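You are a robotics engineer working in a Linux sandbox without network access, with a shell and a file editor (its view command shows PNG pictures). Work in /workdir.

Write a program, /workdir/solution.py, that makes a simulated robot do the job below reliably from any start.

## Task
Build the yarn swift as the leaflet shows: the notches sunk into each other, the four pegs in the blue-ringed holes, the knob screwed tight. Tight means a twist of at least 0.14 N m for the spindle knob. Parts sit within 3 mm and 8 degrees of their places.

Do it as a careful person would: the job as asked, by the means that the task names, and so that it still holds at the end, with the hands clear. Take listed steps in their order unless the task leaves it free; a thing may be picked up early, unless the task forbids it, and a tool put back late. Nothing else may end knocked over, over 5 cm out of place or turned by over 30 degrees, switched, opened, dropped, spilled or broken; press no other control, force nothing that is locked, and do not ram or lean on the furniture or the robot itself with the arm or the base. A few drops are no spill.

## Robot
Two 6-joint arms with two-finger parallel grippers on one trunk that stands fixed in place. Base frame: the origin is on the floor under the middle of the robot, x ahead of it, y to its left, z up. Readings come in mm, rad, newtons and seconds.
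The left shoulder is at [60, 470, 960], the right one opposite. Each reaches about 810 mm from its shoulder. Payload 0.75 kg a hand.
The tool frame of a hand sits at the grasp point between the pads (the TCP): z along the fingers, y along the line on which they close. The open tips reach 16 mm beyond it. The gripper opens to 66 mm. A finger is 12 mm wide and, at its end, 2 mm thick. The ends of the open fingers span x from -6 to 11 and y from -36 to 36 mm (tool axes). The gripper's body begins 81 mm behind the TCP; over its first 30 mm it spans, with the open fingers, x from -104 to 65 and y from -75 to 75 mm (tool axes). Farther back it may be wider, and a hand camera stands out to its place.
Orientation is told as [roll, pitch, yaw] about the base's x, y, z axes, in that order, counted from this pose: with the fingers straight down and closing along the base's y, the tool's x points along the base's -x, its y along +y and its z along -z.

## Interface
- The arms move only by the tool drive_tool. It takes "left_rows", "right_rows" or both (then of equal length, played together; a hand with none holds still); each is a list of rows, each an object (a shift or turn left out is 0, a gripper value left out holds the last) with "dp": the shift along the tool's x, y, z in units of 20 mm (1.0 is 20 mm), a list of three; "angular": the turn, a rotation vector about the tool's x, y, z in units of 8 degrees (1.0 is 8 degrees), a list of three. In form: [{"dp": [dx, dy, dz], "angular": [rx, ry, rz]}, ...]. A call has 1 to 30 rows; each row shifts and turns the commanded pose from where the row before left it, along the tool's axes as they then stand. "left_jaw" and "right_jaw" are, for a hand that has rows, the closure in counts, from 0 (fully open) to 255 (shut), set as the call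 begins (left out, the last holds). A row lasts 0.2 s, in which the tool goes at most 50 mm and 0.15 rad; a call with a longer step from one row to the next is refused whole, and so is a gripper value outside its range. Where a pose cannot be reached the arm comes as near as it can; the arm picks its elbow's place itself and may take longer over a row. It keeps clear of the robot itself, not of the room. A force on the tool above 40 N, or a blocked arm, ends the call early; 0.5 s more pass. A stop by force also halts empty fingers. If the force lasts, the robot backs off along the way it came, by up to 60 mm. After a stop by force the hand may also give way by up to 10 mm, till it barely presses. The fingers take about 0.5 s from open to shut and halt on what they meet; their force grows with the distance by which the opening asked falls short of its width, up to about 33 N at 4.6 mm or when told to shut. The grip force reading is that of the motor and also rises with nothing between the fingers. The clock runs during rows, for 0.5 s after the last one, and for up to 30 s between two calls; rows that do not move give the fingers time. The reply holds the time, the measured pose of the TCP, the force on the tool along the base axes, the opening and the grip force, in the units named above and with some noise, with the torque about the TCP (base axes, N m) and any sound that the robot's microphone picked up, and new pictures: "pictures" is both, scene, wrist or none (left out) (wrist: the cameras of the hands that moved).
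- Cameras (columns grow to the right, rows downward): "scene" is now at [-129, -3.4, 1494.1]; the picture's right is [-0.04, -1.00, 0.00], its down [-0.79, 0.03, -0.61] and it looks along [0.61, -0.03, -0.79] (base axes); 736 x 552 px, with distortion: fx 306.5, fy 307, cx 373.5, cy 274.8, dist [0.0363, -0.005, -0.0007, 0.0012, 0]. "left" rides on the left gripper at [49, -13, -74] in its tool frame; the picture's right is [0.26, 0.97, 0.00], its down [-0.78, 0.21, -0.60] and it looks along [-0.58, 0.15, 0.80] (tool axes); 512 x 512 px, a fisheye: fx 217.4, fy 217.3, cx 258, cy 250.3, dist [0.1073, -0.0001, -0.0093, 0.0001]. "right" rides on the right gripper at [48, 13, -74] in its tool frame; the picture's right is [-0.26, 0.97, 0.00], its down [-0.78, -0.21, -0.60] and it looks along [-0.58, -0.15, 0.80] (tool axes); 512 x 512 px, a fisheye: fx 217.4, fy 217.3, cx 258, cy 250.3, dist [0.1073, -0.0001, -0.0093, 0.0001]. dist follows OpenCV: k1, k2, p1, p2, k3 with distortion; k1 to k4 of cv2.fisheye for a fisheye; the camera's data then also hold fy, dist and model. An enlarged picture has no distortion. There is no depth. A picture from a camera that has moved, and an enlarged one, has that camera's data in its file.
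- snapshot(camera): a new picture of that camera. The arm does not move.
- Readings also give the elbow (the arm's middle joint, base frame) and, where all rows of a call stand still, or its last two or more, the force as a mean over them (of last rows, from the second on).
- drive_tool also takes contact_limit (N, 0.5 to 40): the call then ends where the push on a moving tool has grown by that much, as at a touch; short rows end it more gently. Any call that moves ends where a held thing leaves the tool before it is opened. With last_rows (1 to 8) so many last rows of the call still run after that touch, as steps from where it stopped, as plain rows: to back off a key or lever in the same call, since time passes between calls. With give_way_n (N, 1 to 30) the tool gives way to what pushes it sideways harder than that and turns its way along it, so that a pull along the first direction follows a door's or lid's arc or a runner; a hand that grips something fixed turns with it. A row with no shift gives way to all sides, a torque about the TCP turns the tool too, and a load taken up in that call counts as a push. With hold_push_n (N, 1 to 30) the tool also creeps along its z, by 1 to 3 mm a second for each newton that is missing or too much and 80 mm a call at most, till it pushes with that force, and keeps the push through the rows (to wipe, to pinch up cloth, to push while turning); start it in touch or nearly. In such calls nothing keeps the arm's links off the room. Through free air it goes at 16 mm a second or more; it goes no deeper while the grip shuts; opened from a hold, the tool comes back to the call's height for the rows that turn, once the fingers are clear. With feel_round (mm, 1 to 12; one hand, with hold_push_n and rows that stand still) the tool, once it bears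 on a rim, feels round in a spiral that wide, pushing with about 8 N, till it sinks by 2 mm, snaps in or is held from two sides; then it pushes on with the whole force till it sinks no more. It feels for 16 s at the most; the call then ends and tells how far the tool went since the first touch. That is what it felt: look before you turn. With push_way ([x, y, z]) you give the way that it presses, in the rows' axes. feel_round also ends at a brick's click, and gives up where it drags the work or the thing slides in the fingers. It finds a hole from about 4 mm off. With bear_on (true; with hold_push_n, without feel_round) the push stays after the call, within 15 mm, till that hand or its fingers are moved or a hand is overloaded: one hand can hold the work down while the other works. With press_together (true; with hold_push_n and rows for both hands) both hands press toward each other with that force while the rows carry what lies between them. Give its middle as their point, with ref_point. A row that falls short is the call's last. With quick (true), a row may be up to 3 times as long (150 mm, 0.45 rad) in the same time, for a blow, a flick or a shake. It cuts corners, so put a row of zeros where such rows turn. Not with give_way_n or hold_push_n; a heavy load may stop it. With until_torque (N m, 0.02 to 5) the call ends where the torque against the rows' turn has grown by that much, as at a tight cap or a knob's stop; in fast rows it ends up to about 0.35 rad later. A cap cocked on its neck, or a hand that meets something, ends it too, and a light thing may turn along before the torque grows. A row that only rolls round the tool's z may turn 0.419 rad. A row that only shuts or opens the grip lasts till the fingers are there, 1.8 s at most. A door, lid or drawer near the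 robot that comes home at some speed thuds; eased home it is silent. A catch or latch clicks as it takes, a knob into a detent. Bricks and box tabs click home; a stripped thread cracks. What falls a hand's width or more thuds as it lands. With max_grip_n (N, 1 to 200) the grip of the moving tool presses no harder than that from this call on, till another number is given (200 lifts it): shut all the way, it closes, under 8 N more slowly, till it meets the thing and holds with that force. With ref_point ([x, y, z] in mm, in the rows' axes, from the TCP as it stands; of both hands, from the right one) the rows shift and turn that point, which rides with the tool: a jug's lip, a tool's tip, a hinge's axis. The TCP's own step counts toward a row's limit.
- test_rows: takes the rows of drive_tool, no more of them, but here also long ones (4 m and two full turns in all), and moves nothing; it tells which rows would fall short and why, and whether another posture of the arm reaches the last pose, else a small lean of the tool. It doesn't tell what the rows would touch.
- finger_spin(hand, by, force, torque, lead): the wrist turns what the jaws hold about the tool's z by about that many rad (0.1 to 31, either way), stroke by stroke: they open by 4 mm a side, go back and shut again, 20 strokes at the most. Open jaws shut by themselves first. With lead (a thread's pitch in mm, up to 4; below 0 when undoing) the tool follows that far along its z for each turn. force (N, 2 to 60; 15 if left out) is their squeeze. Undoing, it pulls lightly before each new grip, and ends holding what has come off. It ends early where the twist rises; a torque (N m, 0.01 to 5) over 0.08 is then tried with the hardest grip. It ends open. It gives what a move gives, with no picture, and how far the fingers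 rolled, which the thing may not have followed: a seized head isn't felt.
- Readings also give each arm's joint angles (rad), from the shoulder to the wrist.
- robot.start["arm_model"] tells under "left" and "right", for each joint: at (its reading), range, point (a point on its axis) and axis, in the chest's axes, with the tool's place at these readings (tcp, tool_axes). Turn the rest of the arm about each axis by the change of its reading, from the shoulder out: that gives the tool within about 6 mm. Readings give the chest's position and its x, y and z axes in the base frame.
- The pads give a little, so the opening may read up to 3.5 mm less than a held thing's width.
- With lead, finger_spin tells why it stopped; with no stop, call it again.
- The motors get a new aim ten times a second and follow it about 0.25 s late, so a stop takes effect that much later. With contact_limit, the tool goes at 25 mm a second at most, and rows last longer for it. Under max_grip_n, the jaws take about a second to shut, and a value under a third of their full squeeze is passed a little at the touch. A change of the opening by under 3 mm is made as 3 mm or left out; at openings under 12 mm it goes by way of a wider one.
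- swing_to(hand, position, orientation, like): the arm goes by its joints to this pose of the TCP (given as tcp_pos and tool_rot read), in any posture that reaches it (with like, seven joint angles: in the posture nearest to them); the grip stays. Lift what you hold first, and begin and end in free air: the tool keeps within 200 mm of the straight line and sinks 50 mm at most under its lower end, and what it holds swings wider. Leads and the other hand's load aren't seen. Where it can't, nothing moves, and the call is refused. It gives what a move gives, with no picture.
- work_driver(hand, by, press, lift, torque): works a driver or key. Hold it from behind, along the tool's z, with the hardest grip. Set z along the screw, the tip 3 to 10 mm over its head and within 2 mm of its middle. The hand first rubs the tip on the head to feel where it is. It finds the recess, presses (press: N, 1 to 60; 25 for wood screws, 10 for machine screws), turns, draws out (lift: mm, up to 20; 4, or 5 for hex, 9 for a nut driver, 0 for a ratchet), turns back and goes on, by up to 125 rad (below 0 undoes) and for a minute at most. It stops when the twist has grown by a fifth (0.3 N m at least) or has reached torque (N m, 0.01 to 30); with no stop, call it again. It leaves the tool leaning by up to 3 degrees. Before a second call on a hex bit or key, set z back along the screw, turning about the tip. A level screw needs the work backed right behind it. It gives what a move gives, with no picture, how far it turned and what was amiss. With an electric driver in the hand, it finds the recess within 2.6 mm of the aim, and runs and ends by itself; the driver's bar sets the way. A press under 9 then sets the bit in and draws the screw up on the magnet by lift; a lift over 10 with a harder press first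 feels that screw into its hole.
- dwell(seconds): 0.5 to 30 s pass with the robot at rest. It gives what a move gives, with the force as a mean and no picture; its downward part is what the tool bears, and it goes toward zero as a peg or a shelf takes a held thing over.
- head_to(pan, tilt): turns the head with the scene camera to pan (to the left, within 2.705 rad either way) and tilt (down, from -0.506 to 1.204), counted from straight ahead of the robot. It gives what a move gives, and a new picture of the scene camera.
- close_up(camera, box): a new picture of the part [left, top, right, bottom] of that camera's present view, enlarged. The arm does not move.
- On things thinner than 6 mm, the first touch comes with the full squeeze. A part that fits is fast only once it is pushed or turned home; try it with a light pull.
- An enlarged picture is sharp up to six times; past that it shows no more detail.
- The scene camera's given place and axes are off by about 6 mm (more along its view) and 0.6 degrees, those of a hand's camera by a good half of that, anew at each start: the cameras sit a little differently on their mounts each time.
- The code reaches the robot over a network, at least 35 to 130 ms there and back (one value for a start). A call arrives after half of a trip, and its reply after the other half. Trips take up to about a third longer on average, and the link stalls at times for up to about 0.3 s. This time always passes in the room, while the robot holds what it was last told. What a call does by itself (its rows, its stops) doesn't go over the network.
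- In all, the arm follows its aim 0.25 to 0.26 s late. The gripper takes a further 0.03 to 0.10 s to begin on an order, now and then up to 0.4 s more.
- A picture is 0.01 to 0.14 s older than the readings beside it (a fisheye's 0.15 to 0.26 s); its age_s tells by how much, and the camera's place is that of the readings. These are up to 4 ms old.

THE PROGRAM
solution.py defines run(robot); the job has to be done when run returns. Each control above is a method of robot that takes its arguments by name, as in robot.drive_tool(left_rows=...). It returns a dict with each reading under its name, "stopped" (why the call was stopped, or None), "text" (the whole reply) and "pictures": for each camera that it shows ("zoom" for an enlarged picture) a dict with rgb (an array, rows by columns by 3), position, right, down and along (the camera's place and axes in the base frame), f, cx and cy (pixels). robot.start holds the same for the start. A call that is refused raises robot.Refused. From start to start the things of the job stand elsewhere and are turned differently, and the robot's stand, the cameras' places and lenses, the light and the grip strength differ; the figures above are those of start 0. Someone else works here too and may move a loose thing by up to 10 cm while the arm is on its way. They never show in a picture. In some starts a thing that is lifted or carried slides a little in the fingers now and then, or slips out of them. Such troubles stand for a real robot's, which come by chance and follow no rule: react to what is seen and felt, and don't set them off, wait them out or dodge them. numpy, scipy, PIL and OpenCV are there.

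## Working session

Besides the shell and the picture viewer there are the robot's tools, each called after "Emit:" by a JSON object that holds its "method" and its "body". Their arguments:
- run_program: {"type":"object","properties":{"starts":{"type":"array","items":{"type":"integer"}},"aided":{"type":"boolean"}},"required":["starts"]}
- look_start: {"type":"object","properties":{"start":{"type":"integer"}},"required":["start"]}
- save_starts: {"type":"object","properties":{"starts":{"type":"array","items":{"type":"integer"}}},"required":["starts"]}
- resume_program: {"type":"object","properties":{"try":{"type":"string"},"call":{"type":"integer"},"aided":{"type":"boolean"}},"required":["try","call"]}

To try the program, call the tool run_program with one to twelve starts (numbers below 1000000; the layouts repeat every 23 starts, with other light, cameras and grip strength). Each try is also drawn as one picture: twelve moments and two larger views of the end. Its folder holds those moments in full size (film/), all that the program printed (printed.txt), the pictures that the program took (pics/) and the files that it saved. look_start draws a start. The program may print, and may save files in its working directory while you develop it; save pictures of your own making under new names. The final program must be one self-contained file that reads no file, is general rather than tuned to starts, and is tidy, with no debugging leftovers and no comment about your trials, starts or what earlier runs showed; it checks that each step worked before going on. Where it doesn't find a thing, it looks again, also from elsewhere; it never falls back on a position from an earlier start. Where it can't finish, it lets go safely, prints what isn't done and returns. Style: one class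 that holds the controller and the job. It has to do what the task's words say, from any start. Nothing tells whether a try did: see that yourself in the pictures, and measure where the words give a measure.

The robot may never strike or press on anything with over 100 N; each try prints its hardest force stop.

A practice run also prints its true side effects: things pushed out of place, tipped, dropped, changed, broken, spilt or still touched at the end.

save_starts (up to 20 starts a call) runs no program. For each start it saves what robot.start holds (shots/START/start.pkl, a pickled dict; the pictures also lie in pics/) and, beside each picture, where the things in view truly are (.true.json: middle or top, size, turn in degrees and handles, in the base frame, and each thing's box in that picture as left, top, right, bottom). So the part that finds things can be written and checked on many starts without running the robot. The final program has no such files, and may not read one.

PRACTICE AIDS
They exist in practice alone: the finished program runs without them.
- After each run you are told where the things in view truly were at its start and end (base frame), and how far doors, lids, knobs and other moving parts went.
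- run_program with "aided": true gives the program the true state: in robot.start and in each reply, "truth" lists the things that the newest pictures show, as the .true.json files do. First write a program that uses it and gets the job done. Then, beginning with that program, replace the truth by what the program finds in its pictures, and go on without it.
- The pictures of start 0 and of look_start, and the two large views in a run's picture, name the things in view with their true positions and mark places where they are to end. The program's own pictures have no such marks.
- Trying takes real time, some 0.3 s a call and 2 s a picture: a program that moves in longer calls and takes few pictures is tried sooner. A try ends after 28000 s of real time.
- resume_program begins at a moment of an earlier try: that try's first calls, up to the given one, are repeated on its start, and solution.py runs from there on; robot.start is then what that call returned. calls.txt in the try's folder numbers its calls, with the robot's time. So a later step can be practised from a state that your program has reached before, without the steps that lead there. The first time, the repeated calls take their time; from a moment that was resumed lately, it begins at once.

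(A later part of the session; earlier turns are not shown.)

View /workdir/pics/m.png

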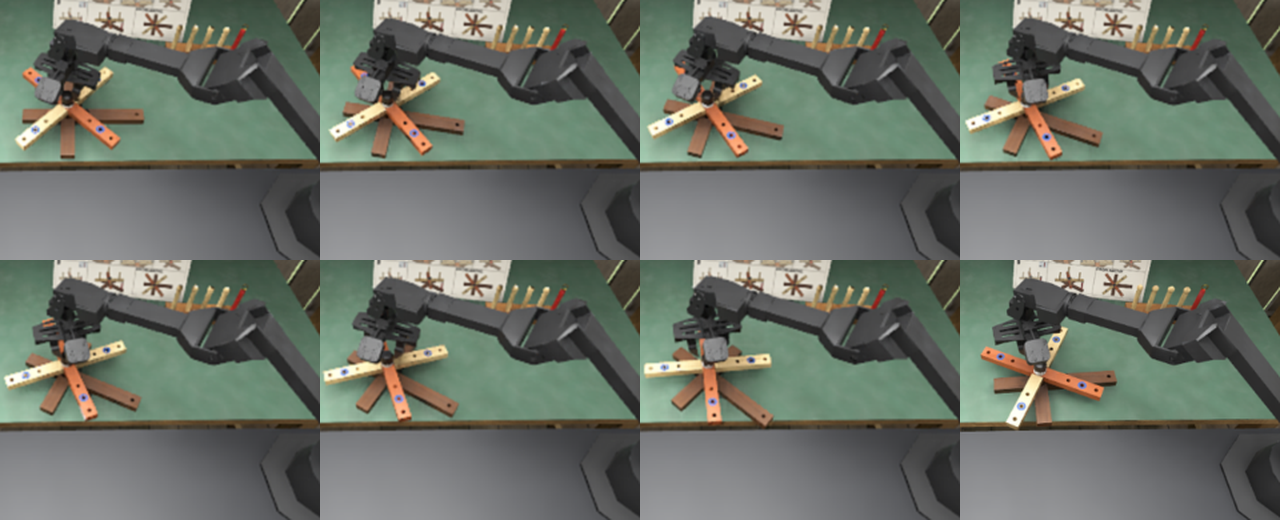

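```bash
cd /workdir && ls && wc -l src/*.py dev/*.py && cat src/a_head.py
```

```text
dev
pics
runs
shots
solution.py
src
start0
   462 src/a_head.py
   139 src/b_arm.py
    66 src/c_find.py
   142 src/d_plan.py
   619 src/e_job.py
    52 dev/base.py
    10 dev/col.py
    77 dev/exp.py
    23 dev/exp_survey.py
    26 dev/lay.py
     9 dev/mont.py
    25 dev/rect.py
    32 dev/t1.py
    45 dev/t10.py
    31 dev/t11.py
    18 dev/t12.py
    11 dev/t13.py
    10 dev/t14.py
    26 dev/t2.py
    11 dev/t3.py
     7 dev/t4.py
    13 dev/t5.py
    20 dev/t6.py
    31 dev/t7.py
    10 dev/t8.py
     8 dev/t9.py
    30 dev/viz.py
    19 dev/x1.py
    24 dev/x2.py
     4 dev/x3.py
  2000 total
"""Builds the yarn swift of the leaflet with two soft arms and three cameras.

Lengths are in mm, angles in rad, poses are 4 x 4 matrices.
"""
import itertools
from types import SimpleNamespace

import cv2
import numpy as np
from scipy.linalg import block_diag
from scipy.spatial.transform import Rotation

DEG = np.pi / 180
UP = np.array([0.0, 0.0, 1.0])
TOOL_DOWN = np.diag([-1.0, 1.0, -1.0])
JOINTS = [0, 1, 3, 4, 5, 6]
SIDES = {'left': 1, 'right': -1}
TABLE = 740.0

# Look of each material against the table: log red/green, log blue/green, log green.
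LOOKS = {
    'table': (0.0, 0.0, 0.0), 'walnut': (0.54, -0.07, -0.35), 'beech': (0.35, -0.12, 0.48),
    'cherry': (0.77, -0.24, -0.05), 'blue': (0.1, 0.55, -0.1), 'nylon': (0.24, 0.16, 0.65),
    'black': (0.24, 0.12, -0.88), 'red': (1.52, -0.03, -1.03), 'peg': (0.41, -0.23, 0.23),
    'block': (0.59, -0.31, -0.14), 'hole': (0.55, -0.2, -1.25), 'steel': (0.24, 0.16, 0.55),
    'finger': (0.26, 0.16, -1.1), 'unknown': (0.0, 0.0, 0.0),
}
MATERIAL = {name: number for number, name in enumerate(LOOKS)}
LOOK = np.array(list(LOOKS.values()))


# ---------------------------------------------------------------- rigid motions

def rigid(shift=(0, 0, 0), turn=(0, 0, 0)):
    pose = np.eye(4)
    pose[:3, :3] = cv2.Rodrigues(np.array(turn, float))[0]
    pose[:3, 3] = shift
    return pose


def flat(x, y, z, yaw=0.0):
    return rigid((x, y, z), (0, 0, yaw))


def inverse(pose):
    result = np.eye(4)
    result[:3, :3] = pose[:3, :3].T
    result[:3, 3] = -pose[:3, :3].T @ pose[:3, 3]
    return result


def carry(pose, points):
    return np.asarray(points, float) @ pose[:3, :3].T + pose[:3, 3]


def turn_of(matrix):
    return Rotation.from_matrix(matrix[:3, :3]).as_rotvec()


def twist_of(pose):
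    return np.r_[pose[:3, 3], turn_of(pose)]


def yaw_of(pose):
    return np.arctan2(pose[1, 0], pose[0, 0])


def wrap(angle, period=2 * np.pi):
    return (angle + period / 2) % period - period / 2


def unit(vectors):
    return vectors / (np.linalg.norm(vectors, axis=-1, keepdims=True) + 1e-12)


def moved(pose, shift):
    return rigid(shift) @ pose


def tool_pose(position, heading, lean=0.0):
    """A tool whose camera is on the side opposite to heading; its fingers lean toward heading."""
    pose = flat(*position, heading) @ rigid(turn=(0, -lean, 0))
    pose[:3, :3] = pose[:3, :3] @ TOOL_DOWN
    return pose


# ---------------------------------------------------------------- shapes

def line_samples(start, end, spacing=1.0):
    count = max(1, int(np.linalg.norm(end - start) / spacing))
    points = start + np.outer((np.arange(count) + 0.5) / count, end - start)
    return np.hstack([points, np.tile((end - start) / count, (count, 1))])


def circle_samples(centre, radius, first=(1, 0, 0), second=(0, 1, 0)):
    count = max(24, int(8 * radius))
    angles = np.arange(count)[:, None] * 2 * np.pi / count
    out = np.cos(angles) * first + np.sin(angles) * second
    along = np.cos(angles) * second - np.sin(angles) * first
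    return np.hstack([centre + radius * out, along * radius * 2 * np.pi / count])


def wedge(material, low, high):
    """A convex solid between two level rectangles, each (x0, x1, y0, y1, z)."""
    rings = [np.array([[x0, y0, z], [x1, y0, z], [x1, y1, z], [x0, y1, z]], float)
             for x0, x1, y0, y1, z in (low, high)]
    planes = [[0, 0, -1, -low[4]], [0, 0, 1, high[4]]]
    edges = []
    for k in range(4):
        a, b, c, d = rings[0][k], rings[0][(k + 1) % 4], rings[1][k], rings[1][(k + 1) % 4]
        normal = unit(np.cross(b - a, c - a))
        planes.append([*normal, normal @ a])
        edges += [line_samples(a, b), line_samples(c, d), line_samples(a, c)]
    return SimpleNamespace(kind='wedge', material=MATERIAL[material], planes=np.array(planes, float),
                           edges=np.vstack(edges), corners=np.vstack(rings))


def box(material, x0, x1, y0, y1, z0, z1):
    return wedge(material, (x0, x1, y0, y1, z0), (x0, x1, y0, y1, z1))


def rod(material, radius, z0, z1):
    edges = np.vstack([circle_samples((0, 0, z), radius) for z in (z0, z1)])
    return SimpleNamespace(kind='rod', material=MATERIAL[material], radius=radius, z0=z0, z1=z1,
                           planes=np.array([[0, 0, -1, -z0], [0, 0, 1, z1]], float), edges=edges,
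                           corners=np.array([[-radius, -radius, z0], [radius, radius, z1]]))


def ball(material, radius, z):
    return SimpleNamespace(kind='ball', material=MATERIAL[material], radius=radius,
                           centre=np.array([0.0, 0.0, z]), planes=np.zeros((0, 4)), edges=np.zeros((0, 6)),
                           corners=np.array([[-radius, -radius, z - radius], [radius, radius, z + radius]]))


def notched_bar(material, x0, x1, width, height, notch_up):
    half, gap = width / 2, width / 2 + 0.5
    whole, cut = ((0, height / 2), (height / 2, height))[::1 if notch_up else -1]
    return [box(material, x0, x1, -half, half, *whole), box(material, x0, -gap, -half, half, *cut),
            box(material, gap, x1, -half, half, *cut)]


def frame(name, solids=(), discs=(), top=-np.inf, parent=None):
    """A node of the world model. A disc is (material, x, z, radius), painted on a top face."""
    edges = [solid.edges for solid in solids] + [circle_samples((x, 0, z), r) for _, x, z, r in discs]
    corners = np.vstack([solid.corners for solid in solids] or [np.zeros((1, 3))])
    return SimpleNamespace(name=name, solids=solids, discs=discs, top=top, parent=parent, pose=np.eye(4),
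                           edges=np.vstack(edges or [np.zeros((0, 6))]),
                           low=corners.min(0), high=corners.max(0))


def lineage(node):
    return [] if node is None else [node] + lineage(node.parent)


def world(node):
    return np.eye(4) if node is None else world(node.parent) @ node.pose


def attach(node, parent):
    node.pose, node.parent = inverse(world(parent)) @ world(node), parent


RING_RADIUS = 110.0
POST_RADIUS = 182.0
SPINDLE_TOP = 90.0
BLOCK_PITCH = 43.0


def kit():
    """The parts, each with its origin in the middle of its underside, on its own axis."""
    def arm_discs(material, middle):
        discs = [('hole', 0, middle, 4.4)]
        for side in (1, -1):
            discs += [('blue', side * RING_RADIUS, 18, 10.3), (material, side * RING_RADIUS, 18, 5.9)]
            discs += [('hole', side * x, 18, 4.8) for x in (75, RING_RADIUS, 145)]
        return discs

    spindle = [rod('unknown', 4, 10, 78), rod('unknown', 3.2, 78, SPINDLE_TOP)]
    parts = [
        frame('long foot', notched_bar('walnut', -120, 200, 36, 20, True) + spindle,
              [('hole', POST_RADIUS, 20, 4.8)], 20),
        frame('short foot', notched_bar('walnut', -120, 120, 36, 20, False), [('hole', 0, 20, 4.4)], 20),
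        frame('spacer', [rod('walnut', 17, 1, 29), rod('walnut', 16, 0, 30)], [('hole', 0, 30, 5.3)], 29),
        frame('lower arm', notched_bar('beech', -160, 160, 30, 18, True), arm_discs('beech', 9), 18),
        frame('upper arm', notched_bar('cherry', -160, 160, 30, 18, False), arm_discs('cherry', 18), 18),
        frame('washer', [rod('nylon', 16, 0, 10)], [('hole', 0, 10, 4.4)]),
        frame('knob', [rod('black', 15, 0, 14), rod('black', 14.3, 14, 19.5)]),
        frame('block', [box('block', -105, 105, -30, 30, 0, 24)], top=24),
        frame('post', [rod('red', 4.4, 0, 16), rod('red', 7, 16, 104), ball('unknown', 10, 114)]),
    ]
    parts += [frame(f'peg {k}', [rod('peg', 4.4, 0, 16), rod('peg', 7, 16, 96), ball('peg', 8.5, 100.5)])
              for k in range(1, 5)]
    return {part.name: part for part in parts}


def finger(side, hand):
    """One finger in tool axes, with its inner face at y = 0."""
    def level(x0, x1, inner, outer, z):
        return (x0, x1, *sorted((side * inner, side * outer)), z)

    middle = level(-12.7, 13.6, 2.9, 15.3, -14)
    return frame('finger', [wedge('finger', middle, level(-2.3, 8.1, 0.1, 0.4, 16.2)),
                            wedge('unknown', level(-36, 26, 6, 42, -81), middle),
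                            wedge('unknown', level(5, 24, 10, 36, -81), level(5, 23, 10, 35, -38))], parent=hand)


# ---------------------------------------------------------------- rays and pictures

def enter_solid(solid, origin, rays):
    """How far along each ray the solid begins (inf on a miss)."""
    near, far = np.zeros(len(rays)), np.full(len(rays), np.inf)
    if len(solid.planes):
        slope = rays @ solid.planes[:, :3].T
        slope[np.abs(slope) < 1e-9] = 1e-9
        cut = (solid.planes[:, 3] - solid.planes[:, :3] @ origin) / slope
        near = np.maximum(near, np.where(slope < 0, cut, 0).max(1))
        far = np.where(slope > 0, cut, np.inf).min(1)
    if solid.kind != 'wedge':
        start, way = (origin[:2], rays[:, :2]) if solid.kind == 'rod' else (origin - solid.centre, rays)
        a, b = (way ** 2).sum(1) + 1e-12, way @ start
        square = b * b - a * (start @ start - solid.radius ** 2)
        root = np.sqrt(np.maximum(square, 0))
        near = np.where(square > 0, np.maximum(near, (-b - root) / a), np.inf)
        far = np.minimum(far, (root - b) / a)
    return np.where((near < far) & (near > 0), near, np.inf)


def trace(bodies, origin, rays):
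    """Distance, material and body number of the first thing on each ray; -1 is the table."""
    depth = np.where(rays[:, 2] < -0.05, (TABLE - 0.5 - origin[2]) / np.minimum(rays[:, 2], -0.05), 1e5)
    material = np.where(depth < 1e5, MATERIAL['table'], MATERIAL['unknown'])
    owner = np.full(len(rays), -1)
    depth = depth + 1e5
    for number, body in enumerate(bodies):
        back = inverse(world(body))
        start, ways = carry(back, origin), rays @ back[:3, :3].T + 1e-12
        a, b = (body.low - start) / ways, (body.high - start) / ways
        rows = np.flatnonzero(np.minimum(a, b).max(1) <= np.maximum(a, b).min(1))
        if not len(rows):
            continue
        for solid in body.solids:
            near = enter_solid(solid, start, ways[rows])
            first = near < depth[rows]
            depth[rows[first]], material[rows[first]], owner[rows[first]] = near[first], solid.material, number
        rows = rows[owner[rows] == number]
        hits = start + ways[rows] * depth[rows, None]
        for paint, x, z, radius in body.discs:
            inside = (np.abs(hits[:, 2] - z) < 0.01) & (np.hypot(hits[:, 0] - x, hits[:, 1]) < radius)
            material[rows[inside]] = MATERIAL[paint]
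    return depth, material, owner


def outline_samples(body, eye):
    """Points and steps along every line that can bound the body, seen from eye (body axes)."""
    samples = [body.edges]
    for solid in body.solids:
        if solid.kind == 'rod' and np.hypot(*eye[:2]) > solid.radius:
            spread = np.arccos(solid.radius / np.hypot(*eye[:2]))
            for angle in np.arctan2(eye[1], eye[0]) + np.array([spread, -spread]):
                foot = solid.radius * np.array([np.cos(angle), np.sin(angle), 0])
                samples.append(line_samples(foot + solid.z0 * UP, foot + solid.z1 * UP))
        elif solid.kind == 'ball':
            way = eye - solid.centre
            share = min(0.9, solid.radius ** 2 / (way @ way))
            first = unit(np.cross(way, (1, 0.01, 0.02)))
            samples.append(circle_samples(solid.centre + share * way, solid.radius * np.sqrt(1 - share),
                                          first, np.cross(unit(way), first)))
    return np.vstack(samples)


def project(picture, points):
    """Pixels of points given in the camera's axes, and whether they are in the picture."""
    x, y, z = points[..., 0], points[..., 1], points[..., 2]
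    if picture.get('model') == 'fisheye':
        off = np.hypot(x, y) + 1e-9
        angle = np.arctan2(off, z)
        scale = angle * np.polyval(np.r_[picture['dist'][::-1], 1], angle ** 2) / off
        u, v, seen = x * scale, y * scale, angle < 62 * DEG
    else:
        seen = z > 1
        u, v = x / np.maximum(z, 1), y / np.maximum(z, 1)
        if picture.get('model') == 'radial':
            k1, k2, p1, p2, k3 = picture['dist']
            square = np.minimum(u * u + v * v, 4)
            scale = 1 + square * (k1 + square * (k2 + square * k3))
            u, v = (u * scale + 2 * p1 * u * v + p2 * (square + 2 * u * u),
                    v * scale + p1 * (square + 2 * v * v) + 2 * p2 * u * v)
    u, v = picture['f'] * u + picture['cx'], picture.get('fy', picture['f']) * v + picture['cy']
    height, width = picture['rgb'].shape[:2]
    return np.stack([u, v], -1), seen & (u > 3) & (u < width - 4) & (v > 3) & (v < height - 4)


def given_pose(picture):
    pose = np.eye(4)
    axes = np.array([picture['right'], picture['down'], picture['along']], float).T
    pose[:3, :3], pose[:3, 3] = Rotation.from_matrix(axes).as_matrix(), picture['position']
    return pose


def sample(image, pixels):
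    grid = np.asarray(pixels, np.float32).reshape(-1, 2)
    padded = np.resize(grid, ((len(grid) // 1024 + 1) * 1024, 2)).reshape(-1, 1024, 2)
    values = cv2.remap(image, padded, None, cv2.INTER_LINEAR, borderMode=cv2.BORDER_REPLICATE)
    return values.reshape(padded.size // 2, -1)[:len(grid)].reshape(*np.shape(pixels)[:-1], *image.shape[2:])


def table_colour(rgb):
    pixels = rgb[::3, ::3].reshape(-1, 3).astype(float)
    green = (pixels[:, 1] > 1.1 * pixels[:, 0] + 4) & (pixels[:, 1] > 1.02 * pixels[:, 2])
    return np.median(pixels[green], 0) if green.mean() > 0.02 else np.array([85.0, 120.0, 100.0])


def looks_of(balanced):
    logs = np.log(balanced + 0.08) - np.log(1.08)
    return np.stack([logs[..., 0] - logs[..., 1], logs[..., 2] - logs[..., 1], logs[..., 1]], -1)


def develop(picture, camera):
    """Ties a picture to its camera's node and balances its colours on the table."""
    balanced = (picture['rgb'] / table_colour(picture['rgb'])).astype(np.float32)
    return dict(picture, camera=camera, balanced=balanced)


def expected_edges(picture, bodies, spacing=4.0, narrow=0.0):
    """The borders between materials that the model expects in a picture.

    Left out are the lower borders of side faces under narrow pixels wide: their upper borders outshine them."""
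    eye_pose = world(picture['camera'])
    eye, back = eye_pose[:3, 3], inverse(eye_pose)
    found = []
    for number, body in enumerate(bodies):
        pose = world(body)
        local = outline_samples(body, carry(inverse(pose), eye))
        points, steps = carry(pose, local[:, :3]), local[:, 3:] @ pose[:3, :3].T
        pixels, seen = project(picture, carry(back, points))
        length = np.linalg.norm(project(picture, carry(back, points + steps))[0] - pixels, axis=1)
        keep = seen & (np.diff(np.cumsum(length * seen) // spacing, prepend=0) > 0)
        found.append(np.column_stack([local[keep, :3], points[keep], steps[keep], np.full(keep.sum(), number)]))
    found = np.vstack(found)
    points, owner = found[:, 3:6], found[:, 9].astype(int)
    distance = np.linalg.norm(points - eye, axis=1)
    across = unit(np.cross(found[:, 6:9], points - eye)) * 0.05
    rays = unit(np.vstack([points - across, points + across]) - eye)
    depth, material, hit = (v.reshape(2, -1) for v in trace(bodies, eye, rays))
    keep = (material[0] != material[1]) & (material != MATERIAL['unknown']).all(0)
    keep &= ((hit == owner) & (np.abs(depth - distance) < 1.5)).any(0) & (depth > distance - 1.5).all(0)
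    pixels = project(picture, carry(back, points[keep]))[0]
    along = unit(project(picture, carry(back, (points + 0.1 * found[:, 6:9])[keep]))[0] - pixels)
    normal = along[:, ::-1] * (1, -1)
    beside = project(picture, carry(back, (points + across)[keep]))[0] - pixels
    normal *= np.sign((normal * beside).sum(1))[:, None]
    before, after = material[:, keep]
    contrast = LOOK[after] - LOOK[before]
    weighted = contrast * (1, 0.7, 0.2)
    size = (weighted * contrast).sum(1)
    probe = weighted / np.maximum(size, 1e-6)[:, None]
    for shaded, sign in ((after, -1), (before, 1)):
        probe[shaded == MATERIAL['hole']] = (0, 0, sign)
    above = found[keep, :3]
    above[:, 2] = np.maximum(above[:, 2], np.array([body.top for body in bodies])[owner[keep]])
    above = placed(SimpleNamespace(local=above, owner=owner[keep]), bodies)
    side = np.abs(((project(picture, carry(back, above))[0] - pixels) * normal).sum(1))
    useful = (size > 0.03) & ((side < 0.7) | (side > narrow))
    return SimpleNamespace(local=found[keep, :3][useful], owner=owner[keep][useful], pixels=pixels[useful],
                           normal=normal[useful], probe=probe[useful], before=before[useful], after=after[useful])


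def measure_edges(picture, edges, reach):
    """For each expected border: how far along its normal it lies in the picture, and how clear it is."""
    steps = np.arange(-reach - 3, reach + 3.1, 0.5)
    along = edges.normal[:, None, ::-1] * (1, -1)
    line = edges.pixels[:, None] + steps[:, None] * edges.normal[:, None]
    colour = sum(sample(picture['balanced'], line + k * along) for k in (-1, 0, 1)) / 3
    look = (looks_of(colour) * edges.probe[:, None]).sum(2)
    rise = (look[:, 9:-3] - look[:, 3:-9])
    best = (rise * np.exp(-0.5 * (steps[6:-6] / (1.2 * reach)) ** 2)).argmax(1)
    rows = np.arange(len(best))[:, None]
    window = colour[rows, best[:, None] + np.arange(13)]
    change = window[:, 10] - window[:, 2]
    share = (window * change[:, None]).sum(2)
    slope = np.maximum(np.diff(share, axis=1)[:, 2:10], 0) ** 2 + 1e-12
    fine = (slope * np.arange(-1.75, 1.8, 0.5)).sum(1) / slope.sum(1)
    return steps[6 + best] + fine, rise[rows[:, 0], best]


def placed(edges, bodies):
    poses = np.array([world(body) for body in bodies])[edges.owner]
    return np.einsum('nij,nj->ni', poses[:, :3, :3], edges.local) + poses[:, :3, 3]


def fit(pictures, bodies, free, reaches=(8, 4, 2), priors=None):
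    """Moves the nodes in free, [(node, covariance in its own axes)], till the model matches the pictures.

    Returns per body how many borders were expected and how many were found where they belong,
    and the covariance of the nodes' poses."""
    root = block_diag(*(np.linalg.cholesky(doubt + 1e-14 * np.eye(6)) for _, doubt in free))
    priors = priors or [node.pose.copy() for node, _ in free]
    for reach in reaches:
        views = []
        for picture in pictures:
            edges = expected_edges(picture, bodies, narrow=reach + 6)
            offset, clarity = measure_edges(picture, edges, reach)
            views.append((picture, edges, offset, clarity > 0.2))
        for scale in (reach, reach / 2, max(reach / 4, 0.6), max(reach / 4, 0.6)):
            matrix = np.eye(len(root))
            vector = -np.linalg.solve(root, np.concatenate([twist_of(inverse(prior) @ node.pose)
                                                            for prior, (node, _) in zip(priors, free)]))
            counts = np.zeros((len(bodies), 2))
            for picture, edges, offset, clear in views:
                points, back = placed(edges, bodies), inverse(world(picture['camera']))
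                shifted = points + np.vstack([np.zeros(3), 0.01 * np.eye(3)])[:, None]
                across = ((project(picture, carry(back, shifted))[0] - edges.pixels) * edges.normal).sum(2)
                miss, gradient = offset - across[0], (across[1:] - across[0]).T / 0.01
                columns = []
                for node, _ in free:
                    follows = np.array([any(node is n for n in lineage(body)) for body in bodies], float)
                    follows -= any(node is n for n in lineage(picture['camera']))
                    pose = world(node)
                    turned = gradient @ pose[:3, :3] * follows[edges.owner, None]
                    columns += [turned, np.cross(carry(inverse(pose), points), turned)]
                jacobian = np.hstack(columns) @ root
                weight = clear / (1 + (miss / scale) ** 2) ** 2 / scale ** 2 * 0.36
                matrix += jacobian.T @ (jacobian * weight[:, None])
                vector += jacobian.T @ (weight * miss)
                np.add.at(counts, edges.owner, np.column_stack([np.ones(len(miss)), clear & (np.abs(miss) < 1.3)]))
            step = root @ np.linalg.solve(matrix, vector)
            for (node, _), change in zip(free, step.reshape(-1, 6)):
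                node.pose = node.pose @ rigid(change[:3], change[3:])
    tally = {body.name: count for body, count in zip(bodies, counts)}
    return tally, root @ np.linalg.solve(matrix, root.T)


def search(picture, bodies, node, poses, width=3.0):
    """Gives the node that pose, of those offered, under which the picture's borders match best."""
    edges = expected_edges(picture, bodies, 7.0)
    points, start = placed(edges, bodies), world(node)
    is_camera = any(node is n for n in lineage(picture['camera']))
    follows = np.array([any(node is n for n in lineage(body)) != is_camera for body in bodies])[edges.owner]
    if not follows.any():
        return 0.0
    points, normal, probe = points[follows], edges.normal[follows] * width, edges.probe[follows]
    changes = world(node.parent) @ np.array(poses) @ inverse(start)
    changes = inverse(world(picture['camera'])) @ (np.linalg.inv(changes) if is_camera else changes)
    look = cv2.GaussianBlur(looks_of(picture['balanced']).astype(np.float32), (0, 0), width / 2)
    scores = []
    for batch in np.array_split(changes, len(changes) * len(points) // 200000 + 1):
        pixels, seen = project(picture, np.einsum('kij,nj->kni', batch[:, :3, :3], points) + batch[:, None, :3, 3])
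        rise = ((sample(look, pixels + normal) - sample(look, pixels - normal)) * probe).sum(2)
        scores.append((np.clip(rise, -0.6, 0.6) * seen).mean(1))
    scores = np.concatenate(scores)
    node.pose = np.array(poses[scores.argmax()])
    return scores.max() / 0.6


def doubt_of(across, height, tilt, yaw):
    return np.diag(np.array([across, across, height, tilt, tilt, yaw], float) ** 2)


def spread(pose, *ranges):
    """Poses around this one, on a grid of (reach, step) for each of its own six coordinates."""
    axes = [np.arange(-round(r[0] / r[1]), round(r[0] / r[1]) + 1) * r[1] if r else [0] for r in ranges]
    return [pose @ rigid(change[:3], change[3:]) for change in itertools.product(*axes)]
```

```bash
cd /workdir && cat src/b_arm.py src/c_find.py src/d_plan.py
```

```text
# ---------------------------------------------------------------- arms

JOINT_AXES = np.eye(3)[[2, 1, 1, 0, 1, 0]]
FLANGE = rigid(turn=(0, np.pi / 2, 0))

# How far each joint trails its command: its droop and its friction, and how both grow with its load.
LAGS = np.array([[0, 0, 2, 0], [-10, -43, 13, 13], [-9, 0, 7, 0], [0, 0, 2.5, 0], [0, 0, 2.5, 0], [0, 0, 2, 0]]) / 1000
LAG_SIGMAS = np.array([[4, 0, 1, 0], [8, 15, 4, 4], [8, 0, 3, 0], [4, 5, 2, 0], [4, 5, 1.5, 0], [4, 0, 1.5, 0]]) / 1000

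# How far the arm may differ from its readings: joint zeros, joint sag, base, tool, and a local rest.
ERROR_SIGMAS = np.array([[0.025, 0.025, 0.025, 0.035, 0.035, 0.08], [0.02] * 6, [12, 12, 3, 0.005, 0.005, 0.005],
                         [1, 1, 1, 0.006, 0.006, 0.006], [0.8, 0.8, 0.8, 0.003, 0.003, 0.003]])


def read_pose(reply, side):
    pose = rigid(reply[side + '_tcp_pos'])
    pose[:3, :3] = Rotation.from_euler('xyz', reply[side + '_tool_rot']).as_matrix() @ TOOL_DOWN
    return pose


def chain(arm, joints):
    """The tool's pose, the joints' axes and the joints' places at these angles."""
    pose, axes, points = rigid(arm.shoulder), [], []
    for axis, angle, length in zip(JOINT_AXES, joints, arm.lengths):
        axes.append(pose[:3, :3] @ axis)
        points.append(pose[:3, 3].copy())
        pose = pose @ rigid(turn=axis * angle)
        pose[:3, 3] += length * pose[:3, 0]
    return pose @ FLANGE, np.array(axes), np.array(points)


def solve(arm, poses):
    """The joint angles, elbow up, for one tool pose or many."""
    _, upper, fore, _, _, hand = arm.lengths
    x, y, z = np.moveaxis(poses[..., :3, 3] - hand * poses[..., :3, 2] - arm.shoulder, -1, 0)
    swing = np.arctan2(y, x)
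    bend = np.arccos(np.clip((x * x + y * y + z * z - upper ** 2 - fore ** 2) / (2 * upper * fore), -1, 1))
    lift = -np.arctan2(z, np.hypot(x, y)) - np.arctan2(fore * np.sin(bend), upper + fore * np.cos(bend))
    forearm = Rotation.from_euler('ZY', np.stack([swing, lift + bend], -1)).as_matrix()
    rest = np.swapaxes(forearm, -1, -2) @ poses[..., :3, :3] @ FLANGE[:3, :3].T
    return np.stack([swing, lift, bend, np.arctan2(rest[..., 1, 0], -rest[..., 2, 0]),
                     np.arccos(np.clip(rest[..., 0, 0], -1, 1)), np.arctan2(rest[..., 0, 1], rest[..., 0, 2])], -1)


def make_arm(start, side):
    model, chest = start['arm_model'][side], np.array(start['chest position'])
    points, tcp = np.array(model['point'])[JOINTS] + chest, np.array(model['tcp']) + chest
    upper, fore, hand = np.linalg.norm(np.diff([points[1], points[2], points[4], tcp], axis=0), axis=1)
    arm = SimpleNamespace(side=side, shoulder=points[1], lengths=(0, upper, fore, 0, 0, hand))
    arm.joints = solve(arm, read_pose(start, side))
    sense = np.sign((chain(arm, arm.joints)[1] * np.array(model['axis'])[JOINTS]).sum(1))
    travel = (np.array(model['range'])[JOINTS].T - np.array(model['at'])[JOINTS]) * sense
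    arm.lowest, arm.highest = np.sort(arm.joints + travel, axis=0)
    arm.lowest[[2, 4]] = 0.2
    arm.command = arm.joints
    arm.lags, arm.lag_doubt = LAGS.copy(), np.eye(4) * LAG_SIGMAS[:, None] ** 2
    arm.errors, arm.doubt, arm.seen_at = np.zeros((5, 6)), np.diag(ERROR_SIGMAS.ravel() ** 2), arm.joints
    arm.hand = frame(side, [box('unknown', -110, 24, -90, 90, -140, -78)])
    arm.hand.pose = read_pose(start, side)
    arm.camera = frame('camera', parent=arm.hand)
    arm.mount = inverse(arm.hand.pose) @ given_pose(start['pictures'][side])
    arm.camera.pose = arm.mount.copy()
    arm.fingers = [finger(sign, arm.hand) for sign in (1, -1)]
    arm.gap, arm.held, arm.hold = start[side + '_finger_gap'], None, None
    return arm


def error_terms(arm, joints):
    """At these readings: each joint's error, each joint's load, the base's error, the tool's error,
    and the share of the last picture's local rest that still holds."""
    zero, sag, base, tool, local = arm.errors
    pose, axes, points = chain(arm, joints)
    load = -np.cross(axes, carry(pose, (0, 0, -150)) - points)[:, 2] / 500
    share = np.exp(-np.sum((joints - arm.seen_at) ** 2) / 0.5)
    tip = tool + share * local
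    return (zero + sag * load, load, rigid(arm.shoulder + base[:3], base[3:]) @ rigid(-arm.shoulder),
            rigid(tip[:3], tip[3:]), share)


def true_pose(arm, joints):
    offset, _, base, tip, _ = error_terms(arm, joints)
    return base @ chain(arm, joints + offset)[0] @ tip


def readings_for(arm, goal):
    """The joint readings at which the tool truly has this pose."""
    joints = solve(arm, goal)
    for _ in range(3):
        offset, _, base, tip, _ = error_terms(arm, joints)
        joints = solve(arm, inverse(base) @ goal @ inverse(tip)) - offset
    return joints


def error_slopes(arm):
    """How the tool's pose, in its own axes, follows each of the arm's errors."""
    offset, load, *_ = error_terms(arm, arm.joints)
    pose, axes, points = chain(arm, arm.joints + offset)
    by_joint = np.vstack([np.cross(axes, pose[:3, 3] - points).T, axes.T])
    by_base = np.eye(6)
    by_base[:3, 3:] = np.cross(np.eye(3), pose[:3, 3] - arm.shoulder).T
    to_tool = np.kron(np.eye(2), pose[:3, :3].T)
    return np.hstack([to_tool @ np.hstack([by_joint, by_joint * load, by_base]), np.eye(6), np.eye(6)])


def lag_terms(arm, joints, way):
    load = error_terms(arm, joints)[1] - (0, 0.7, 0.55, 0, 0, 0)
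    return np.column_stack([np.ones(6), load, way * np.ones(6), way * load])


def command_for(arm, joints, way):
    """The command under which the joints come to rest at these readings, each moving the given way."""
    return joints + (lag_terms(arm, joints, way) * arm.lags).sum(1)


def learn_lags(arm, before, way):
    """Takes in how far the joints have stayed behind their command after a move through free air."""
    terms, travelled = lag_terms(arm, arm.joints, way), np.abs(arm.joints - before)
    missed = arm.command - arm.joints - (terms * arm.lags).sum(1)
    arm.lag_doubt[:, 0, 0] += (0.0008 + 0.003 * min(travelled.max(), 1)) ** 2
    cross = np.einsum('jab,jb->ja', arm.lag_doubt, terms)
    gain = cross / ((cross * terms).sum(1) + (0.002 + 0.003 * min(travelled.max(), 1)) ** 2)[:, None]
    gain *= ((way * missed > 0) | ((way != 0) & (travelled > 0.0015)))[:, None]
    arm.lags = arm.lags + gain * missed[:, None]
    arm.lag_doubt -= gain[:, :, None] * cross[:, None]


def rows_through(poses):
    steps = [twist_of(inverse(a) @ b) for a, b in zip(poses, poses[1:])]
    return [{'dp': (step[:3] / 20).round(6).tolist(), 'angular': (step[3:] / (8 * DEG)).round(6).tolist()}
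            for step in steps]


def between(start, end, step, turn=0.1):
    """Poses along the straight way, without its start."""
    shift, rotation = end[:3, 3] - start[:3, 3], turn_of(inverse(start) @ end)
    count = int(max(np.linalg.norm(shift) / step, np.linalg.norm(rotation) / turn)) + 1
    return [rigid(shift * k / count) @ start @ rigid(turn=rotation * k / count) for k in range(1, count + 1)]


# ---------------------------------------------------------------- finding things

CELL = 2.0
GRID = np.stack(np.meshgrid(np.arange(120, 820, CELL), np.arange(-820, 820, CELL), [0.0], indexing='ij'), -1)[:, :, 0]


def stitch(tiles, focal=1000.0):
    """One pinhole picture out of enlargements that share a camera."""
    corners = np.array([(np.array([[0, 0], tile['rgb'].shape[1::-1]]) - (tile['cx'], tile['cy'])) / tile['f']
                        for tile in tiles]) * focal
    low, high = corners[:, 0].min(0), corners[:, 1].max(0)
    size = tuple(int(v) for v in high - low)
    rgb = np.zeros((*size[::-1], 3), np.uint8)
    for tile, (corner, _) in zip(tiles, corners):
        warp = np.column_stack([np.eye(2) * focal / tile['f'], corner - low])
        cv2.warpAffine(tile['rgb'], warp, size, rgb, cv2.INTER_CUBIC, cv2.BORDER_TRANSPARENT)
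    return dict(tiles[0], rgb=rgb, f=focal, fy=focal, cx=-low[0], cy=-low[1])


def plan_view(picture, height):
    """The picture laid on a level plane: the look of each cell, and which cells show the table."""
    pixels, seen = project(picture, carry(inverse(world(picture['camera'])), GRID + height * UP))
    colour = sample(picture['balanced'], pixels)
    look = looks_of(colour)
    green = seen & (np.hypot(look[..., 0], look[..., 1]) < 0.14) & (look[..., 2] > -1.0)
    weights = cv2.resize(np.dstack([colour, seen]).astype(np.float32) * green[..., None], None, fx=0.125, fy=0.125,
                         interpolation=cv2.INTER_AREA)
    weights = cv2.resize(cv2.GaussianBlur(weights, (0, 0), 4), seen.shape[::-1]) + 1e-3
    return looks_of(colour * weights[..., 3:] / weights[..., :3]), seen, green


def likeness(look, material):
    """How far each look may be that material rather than the table, from 0 to 1."""
    def distance(name):
        return (((look - LOOKS[name]) / (0.17, 0.15, 0.5)) ** 2).sum(-1)

    return np.exp(-distance(material) / 6) * (distance(material) < distance('table') + 1)


def largest(mask):
    count, labels, stats, _ = cv2.connectedComponentsWithStats(mask.astype(np.uint8), connectivity=4)
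    return labels == 1 + stats[1:, cv2.CC_STAT_AREA].argmax() if count > 1 else mask


def patches(chance, length, width, count):
    """The places and yaws at which a rectangle best covers a patch of the map."""
    chance = cv2.resize(chance.astype(np.float32), None, fx=0.5, fy=0.5, interpolation=cv2.INTER_AREA)
    reach = int(length / 4 / CELL) + 4
    x, y = np.mgrid[-reach:reach + 1, -reach:reach + 1] * 2 * CELL
    yaws = np.linspace(0, np.pi, 1 if length < 1.3 * width else 48, endpoint=False)
    scores = []
    for yaw in yaws:
        outside = np.maximum(np.abs(x * np.cos(yaw) + y * np.sin(yaw)) - length / 2,
                             np.abs(y * np.cos(yaw) - x * np.sin(yaw)) - width / 2)
        inner, ring = outside < -2, (outside > 4) & (outside < 12)
        scores.append(cv2.filter2D(chance, -1, inner / inner.sum() - ring / ring.sum(), borderType=cv2.BORDER_CONSTANT))
    best, yaws = np.max(scores, 0), yaws[np.argmax(scores, 0)]
    found = []
    for _ in range(count):
        row, column = np.unravel_index(best.argmax(), best.shape)
        if best[row, column] > 0.12:
            found.append((best[row, column], flat(*GRID[2 * row, 2 * column, :2] + CELL / 2, 0, yaws[row, column])))
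        cv2.circle(best, (int(column), int(row)), max(reach // 2, 6), 0, -1)
    return found


# ---------------------------------------------------------------- room to move

PINCH = np.array([1.0, 0.0, 8.0])
FULL_GAP = 66.0
FINGER_BALLS = np.array([(x, y, z, radius) for xs, y, z, radius in (
    ((0.5, 5.5), 1.0, 13.5, 2.5), ((-2, 7), 2.5, 6, 3.5), ((-3, 6), 5, -2, 5), ((-4, 6), 7.5, -12, 7.5),
    ((-6, 8), 13, -27, 12), ((-9, 9), 20, -46, 16), ((-12, 8), 22, -68, 18)) for x in xs])
HAND_BALLS = np.array([(x, y, -99, 19) for x in (-15, 15) for y in (-58, -29, 0, 29, 58)] + [
    (47, -10, -90, 21), (47, 10, -90, 21), (-78, -12, -106, 27), (-78, 12, -106, 27), (-50, 0, -122, 32),
    (0, 0, -140, 45), (0, 0, -200, 45)], float)


def finger_balls(gap):
    balls = FINGER_BALLS + (0, gap / 2, 0, 0)
    return np.vstack([balls, balls * (1, -1, 1, 1)])


def part_balls(part):
    """Balls (x, y, z, radius) that roughly fill a part, in its own axes."""
    balls = []
    for solid in part.solids:
        low, high = solid.corners.min(0), solid.corners.max(0)
        radius = max((high - low).min() / 2, 4.0)
        counts = np.ceil((high - low) / (2.5 * radius)).astype(int)
        steps = [np.linspace(a + radius, b - radius, n) if n > 1 else [(a + b) / 2] for a, b, n in zip(low, high, counts)]
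        balls += [(*point, radius) for point in itertools.product(*steps)]
    return np.array(balls)


def spread_balls(poses, balls):
    """The balls as each of these poses carries them."""
    centres = np.einsum('kij,nj->kni', poses[:, :3, :3], balls[:, :3]) + poses[:, None, :3, 3]
    return np.dstack([centres, np.broadcast_to(balls[:, 3], centres.shape[:2])])


def arm_balls(arm, poses):
    """The hand without its fingers, and the forearm, at each of these tool poses."""
    swing, lift = solve(arm, poses).T[:2]
    way = np.column_stack([np.cos(swing) * np.cos(lift), np.sin(swing) * np.cos(lift), -np.sin(lift)])
    hand = spread_balls(poses, HAND_BALLS)
    elbow = np.column_stack([arm.shoulder + arm.lengths[1] * way, np.full(len(poses), 40.0)])
    share = np.array([0.2, 0.4, 0.6, 0.8, 1.0])[:, None]
    return np.hstack([hand, hand[:, -1:] * (1 - share) + elbow[:, None] * share])


def room(balls, bodies, enough=30.0):
    """For each set of balls, the least distance to any of the bodies, up to enough."""
    least = np.full(balls.shape[:2], enough)
    for body in bodies:
        local = carry(inverse(world(body)), balls[..., :3])
        reach = balls[..., 3:] + enough
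        near = ((local > body.low - reach) & (local < body.high + reach)).all(-1)
        for solid in body.solids if near.any() else ():
            low, high = solid.corners.min(0), solid.corners.max(0)
            beyond = np.abs(local[near] - (low + high) / 2) - (high - low) / 2
            if solid.kind != 'wedge':
                beyond = np.column_stack([np.hypot(*local[near].T[:2]) - solid.radius, beyond[:, 2]])
            distance = np.linalg.norm(np.maximum(beyond, 0), axis=1) + np.minimum(beyond.max(1), 0)
            least[near] = np.minimum(least[near], distance - balls[near][:, 3])
    return least.min(1)


def strain(arm, poses):
    """How awkward each tool pose is for the arm; inf where it is out of reach."""
    joints = solve(arm, poses) - arm.errors[0]
    margin = np.minimum(joints - arm.lowest, arm.highest - joints)
    cost = 12 * np.maximum(0.85 - joints[..., 2], 0) ** 2 + 3 * np.maximum(0.55 - margin[..., 5], 0)
    cost += 3 * np.maximum(0.7 - joints[..., 4], 0) + 0.3 * np.maximum(np.abs(joints[..., 3]) - 0.7, 0)
    return np.where((margin > (0.1, 0.04, 0.17, 0.2, 0.15, 0.2)).all(-1), cost, np.inf)


def crowding(distance, wanted):
    return np.where(distance > 0, 3 * np.maximum(1 - distance / wanted, 0) ** 2, np.inf)


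def grip_at(point, heading, lean):
    return tool_pose(point, heading, lean) @ rigid(-PINCH)


def is_bar(part):
    return part.name.endswith(('foot', 'arm'))


def is_stick(part):
    return part.name.startswith(('peg', 'post'))


def width_of(part):
    return 14.0 if is_stick(part) else part.high[1] - part.low[1]


def grips_of(part, to_mount):
    """The ways to hold a part: tool poses in its axes, and how much each is to be avoided."""
    headings = np.arange(24) * 15 * DEG
    if is_bar(part):
        balance = 34 if part.name == 'long foot' else 0
        height = 14 if to_mount and part.name in ('short foot', 'upper arm') else 11
        ways = [((balance + x, 0, height), heading, lean, (x / 30) ** 2)
                for x in ((0,) if to_mount else (-75, -50, -25, 0, 25, 50, 75, 100, -100))
                for heading in (0, np.pi) for lean in (-25, -12, 0, 12, 24, 35, 45)]
    elif is_stick(part):
        ways = [((0, 0, 50), heading, lean, (lean < 20) * 1.0) for heading in headings for lean in (0, 12, 24, 34, 44)]
    elif to_mount and part.name == 'knob':
        ways = [((-PINCH[0] * np.cos(heading), -PINCH[0] * np.sin(heading), 12), heading, 0, 0) for heading in headings]
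    else:
        height = {'spacer': 20, 'washer': 9.7, 'knob': 12}[part.name]
        ways = [((0, 0, height), heading, lean, 0) for heading in headings for lean in (-25, 0, 12, 24, 36)]
    return (np.array([grip_at(point, heading, lean * DEG) for point, heading, lean, _ in ways]),
            np.array([cost + (lean / 35) ** 2 for _, _, lean, cost in ways]))


def turns_of(part):
    """The turns about its own axis that leave a part looking the same."""
    count = 1 if part.name == 'long foot' else 2 if is_bar(part) or part.name == 'post' else 24
    return np.array([flat(0, 0, 0, 2 * np.pi * k / count) for k in range(count)])


def bar_balls(x0, x1, radius, z, yaw=0.0):
    along = np.linspace(x0 + radius, x1 - radius, int((x1 - x0) / 22))
    return np.column_stack([along * np.cos(yaw), along * np.sin(yaw), 0 * along + z, 0 * along + radius])


def flats(xs, ys, yaws):
    return np.array([flat(x, y, TABLE, yaw) for x in xs for y in ys for yaw in yaws])


# What the swift takes up, in the long foot's axes: its feet, and its arms with the pegs.
FEET = np.vstack([bar_balls(-120, 200, 19, 10), bar_balls(-120, 120, 19, 10, np.pi / 2)])
CROWN = np.vstack([bar_balls(-160, 160, 16, 59, yaw) for yaw in (np.pi / 4, -np.pi / 4)])
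SHADE = CROWN * (1, 1, 0.2, 1)

# The steps of the leaflet: what each part sits on, where, and how far above its seat it first meets it.
SEATS = {
    'short foot': ('long foot', flat(0, 0, 0, np.pi / 2), 80), 'spacer': ('long foot', flat(0, 0, 20), 70),
    'lower arm': ('long foot', flat(0, 0, 50, np.pi / 4), 40), 'upper arm': ('lower arm', flat(0, 0, 0, np.pi / 2), 31),
    'washer': ('long foot', flat(0, 0, 68), 22), 'knob': ('long foot', flat(0, 0, 78), 12),
    'peg 1': ('lower arm', flat(RING_RADIUS, 0, 2), 16), 'peg 2': ('lower arm', flat(-RING_RADIUS, 0, 2), 16),
    'peg 3': ('upper arm', flat(RING_RADIUS, 0, 2), 16), 'peg 4': ('upper arm', flat(-RING_RADIUS, 0, 2), 16),
    'post': ('long foot', flat(POST_RADIUS, 0, 4), 16),
}
```

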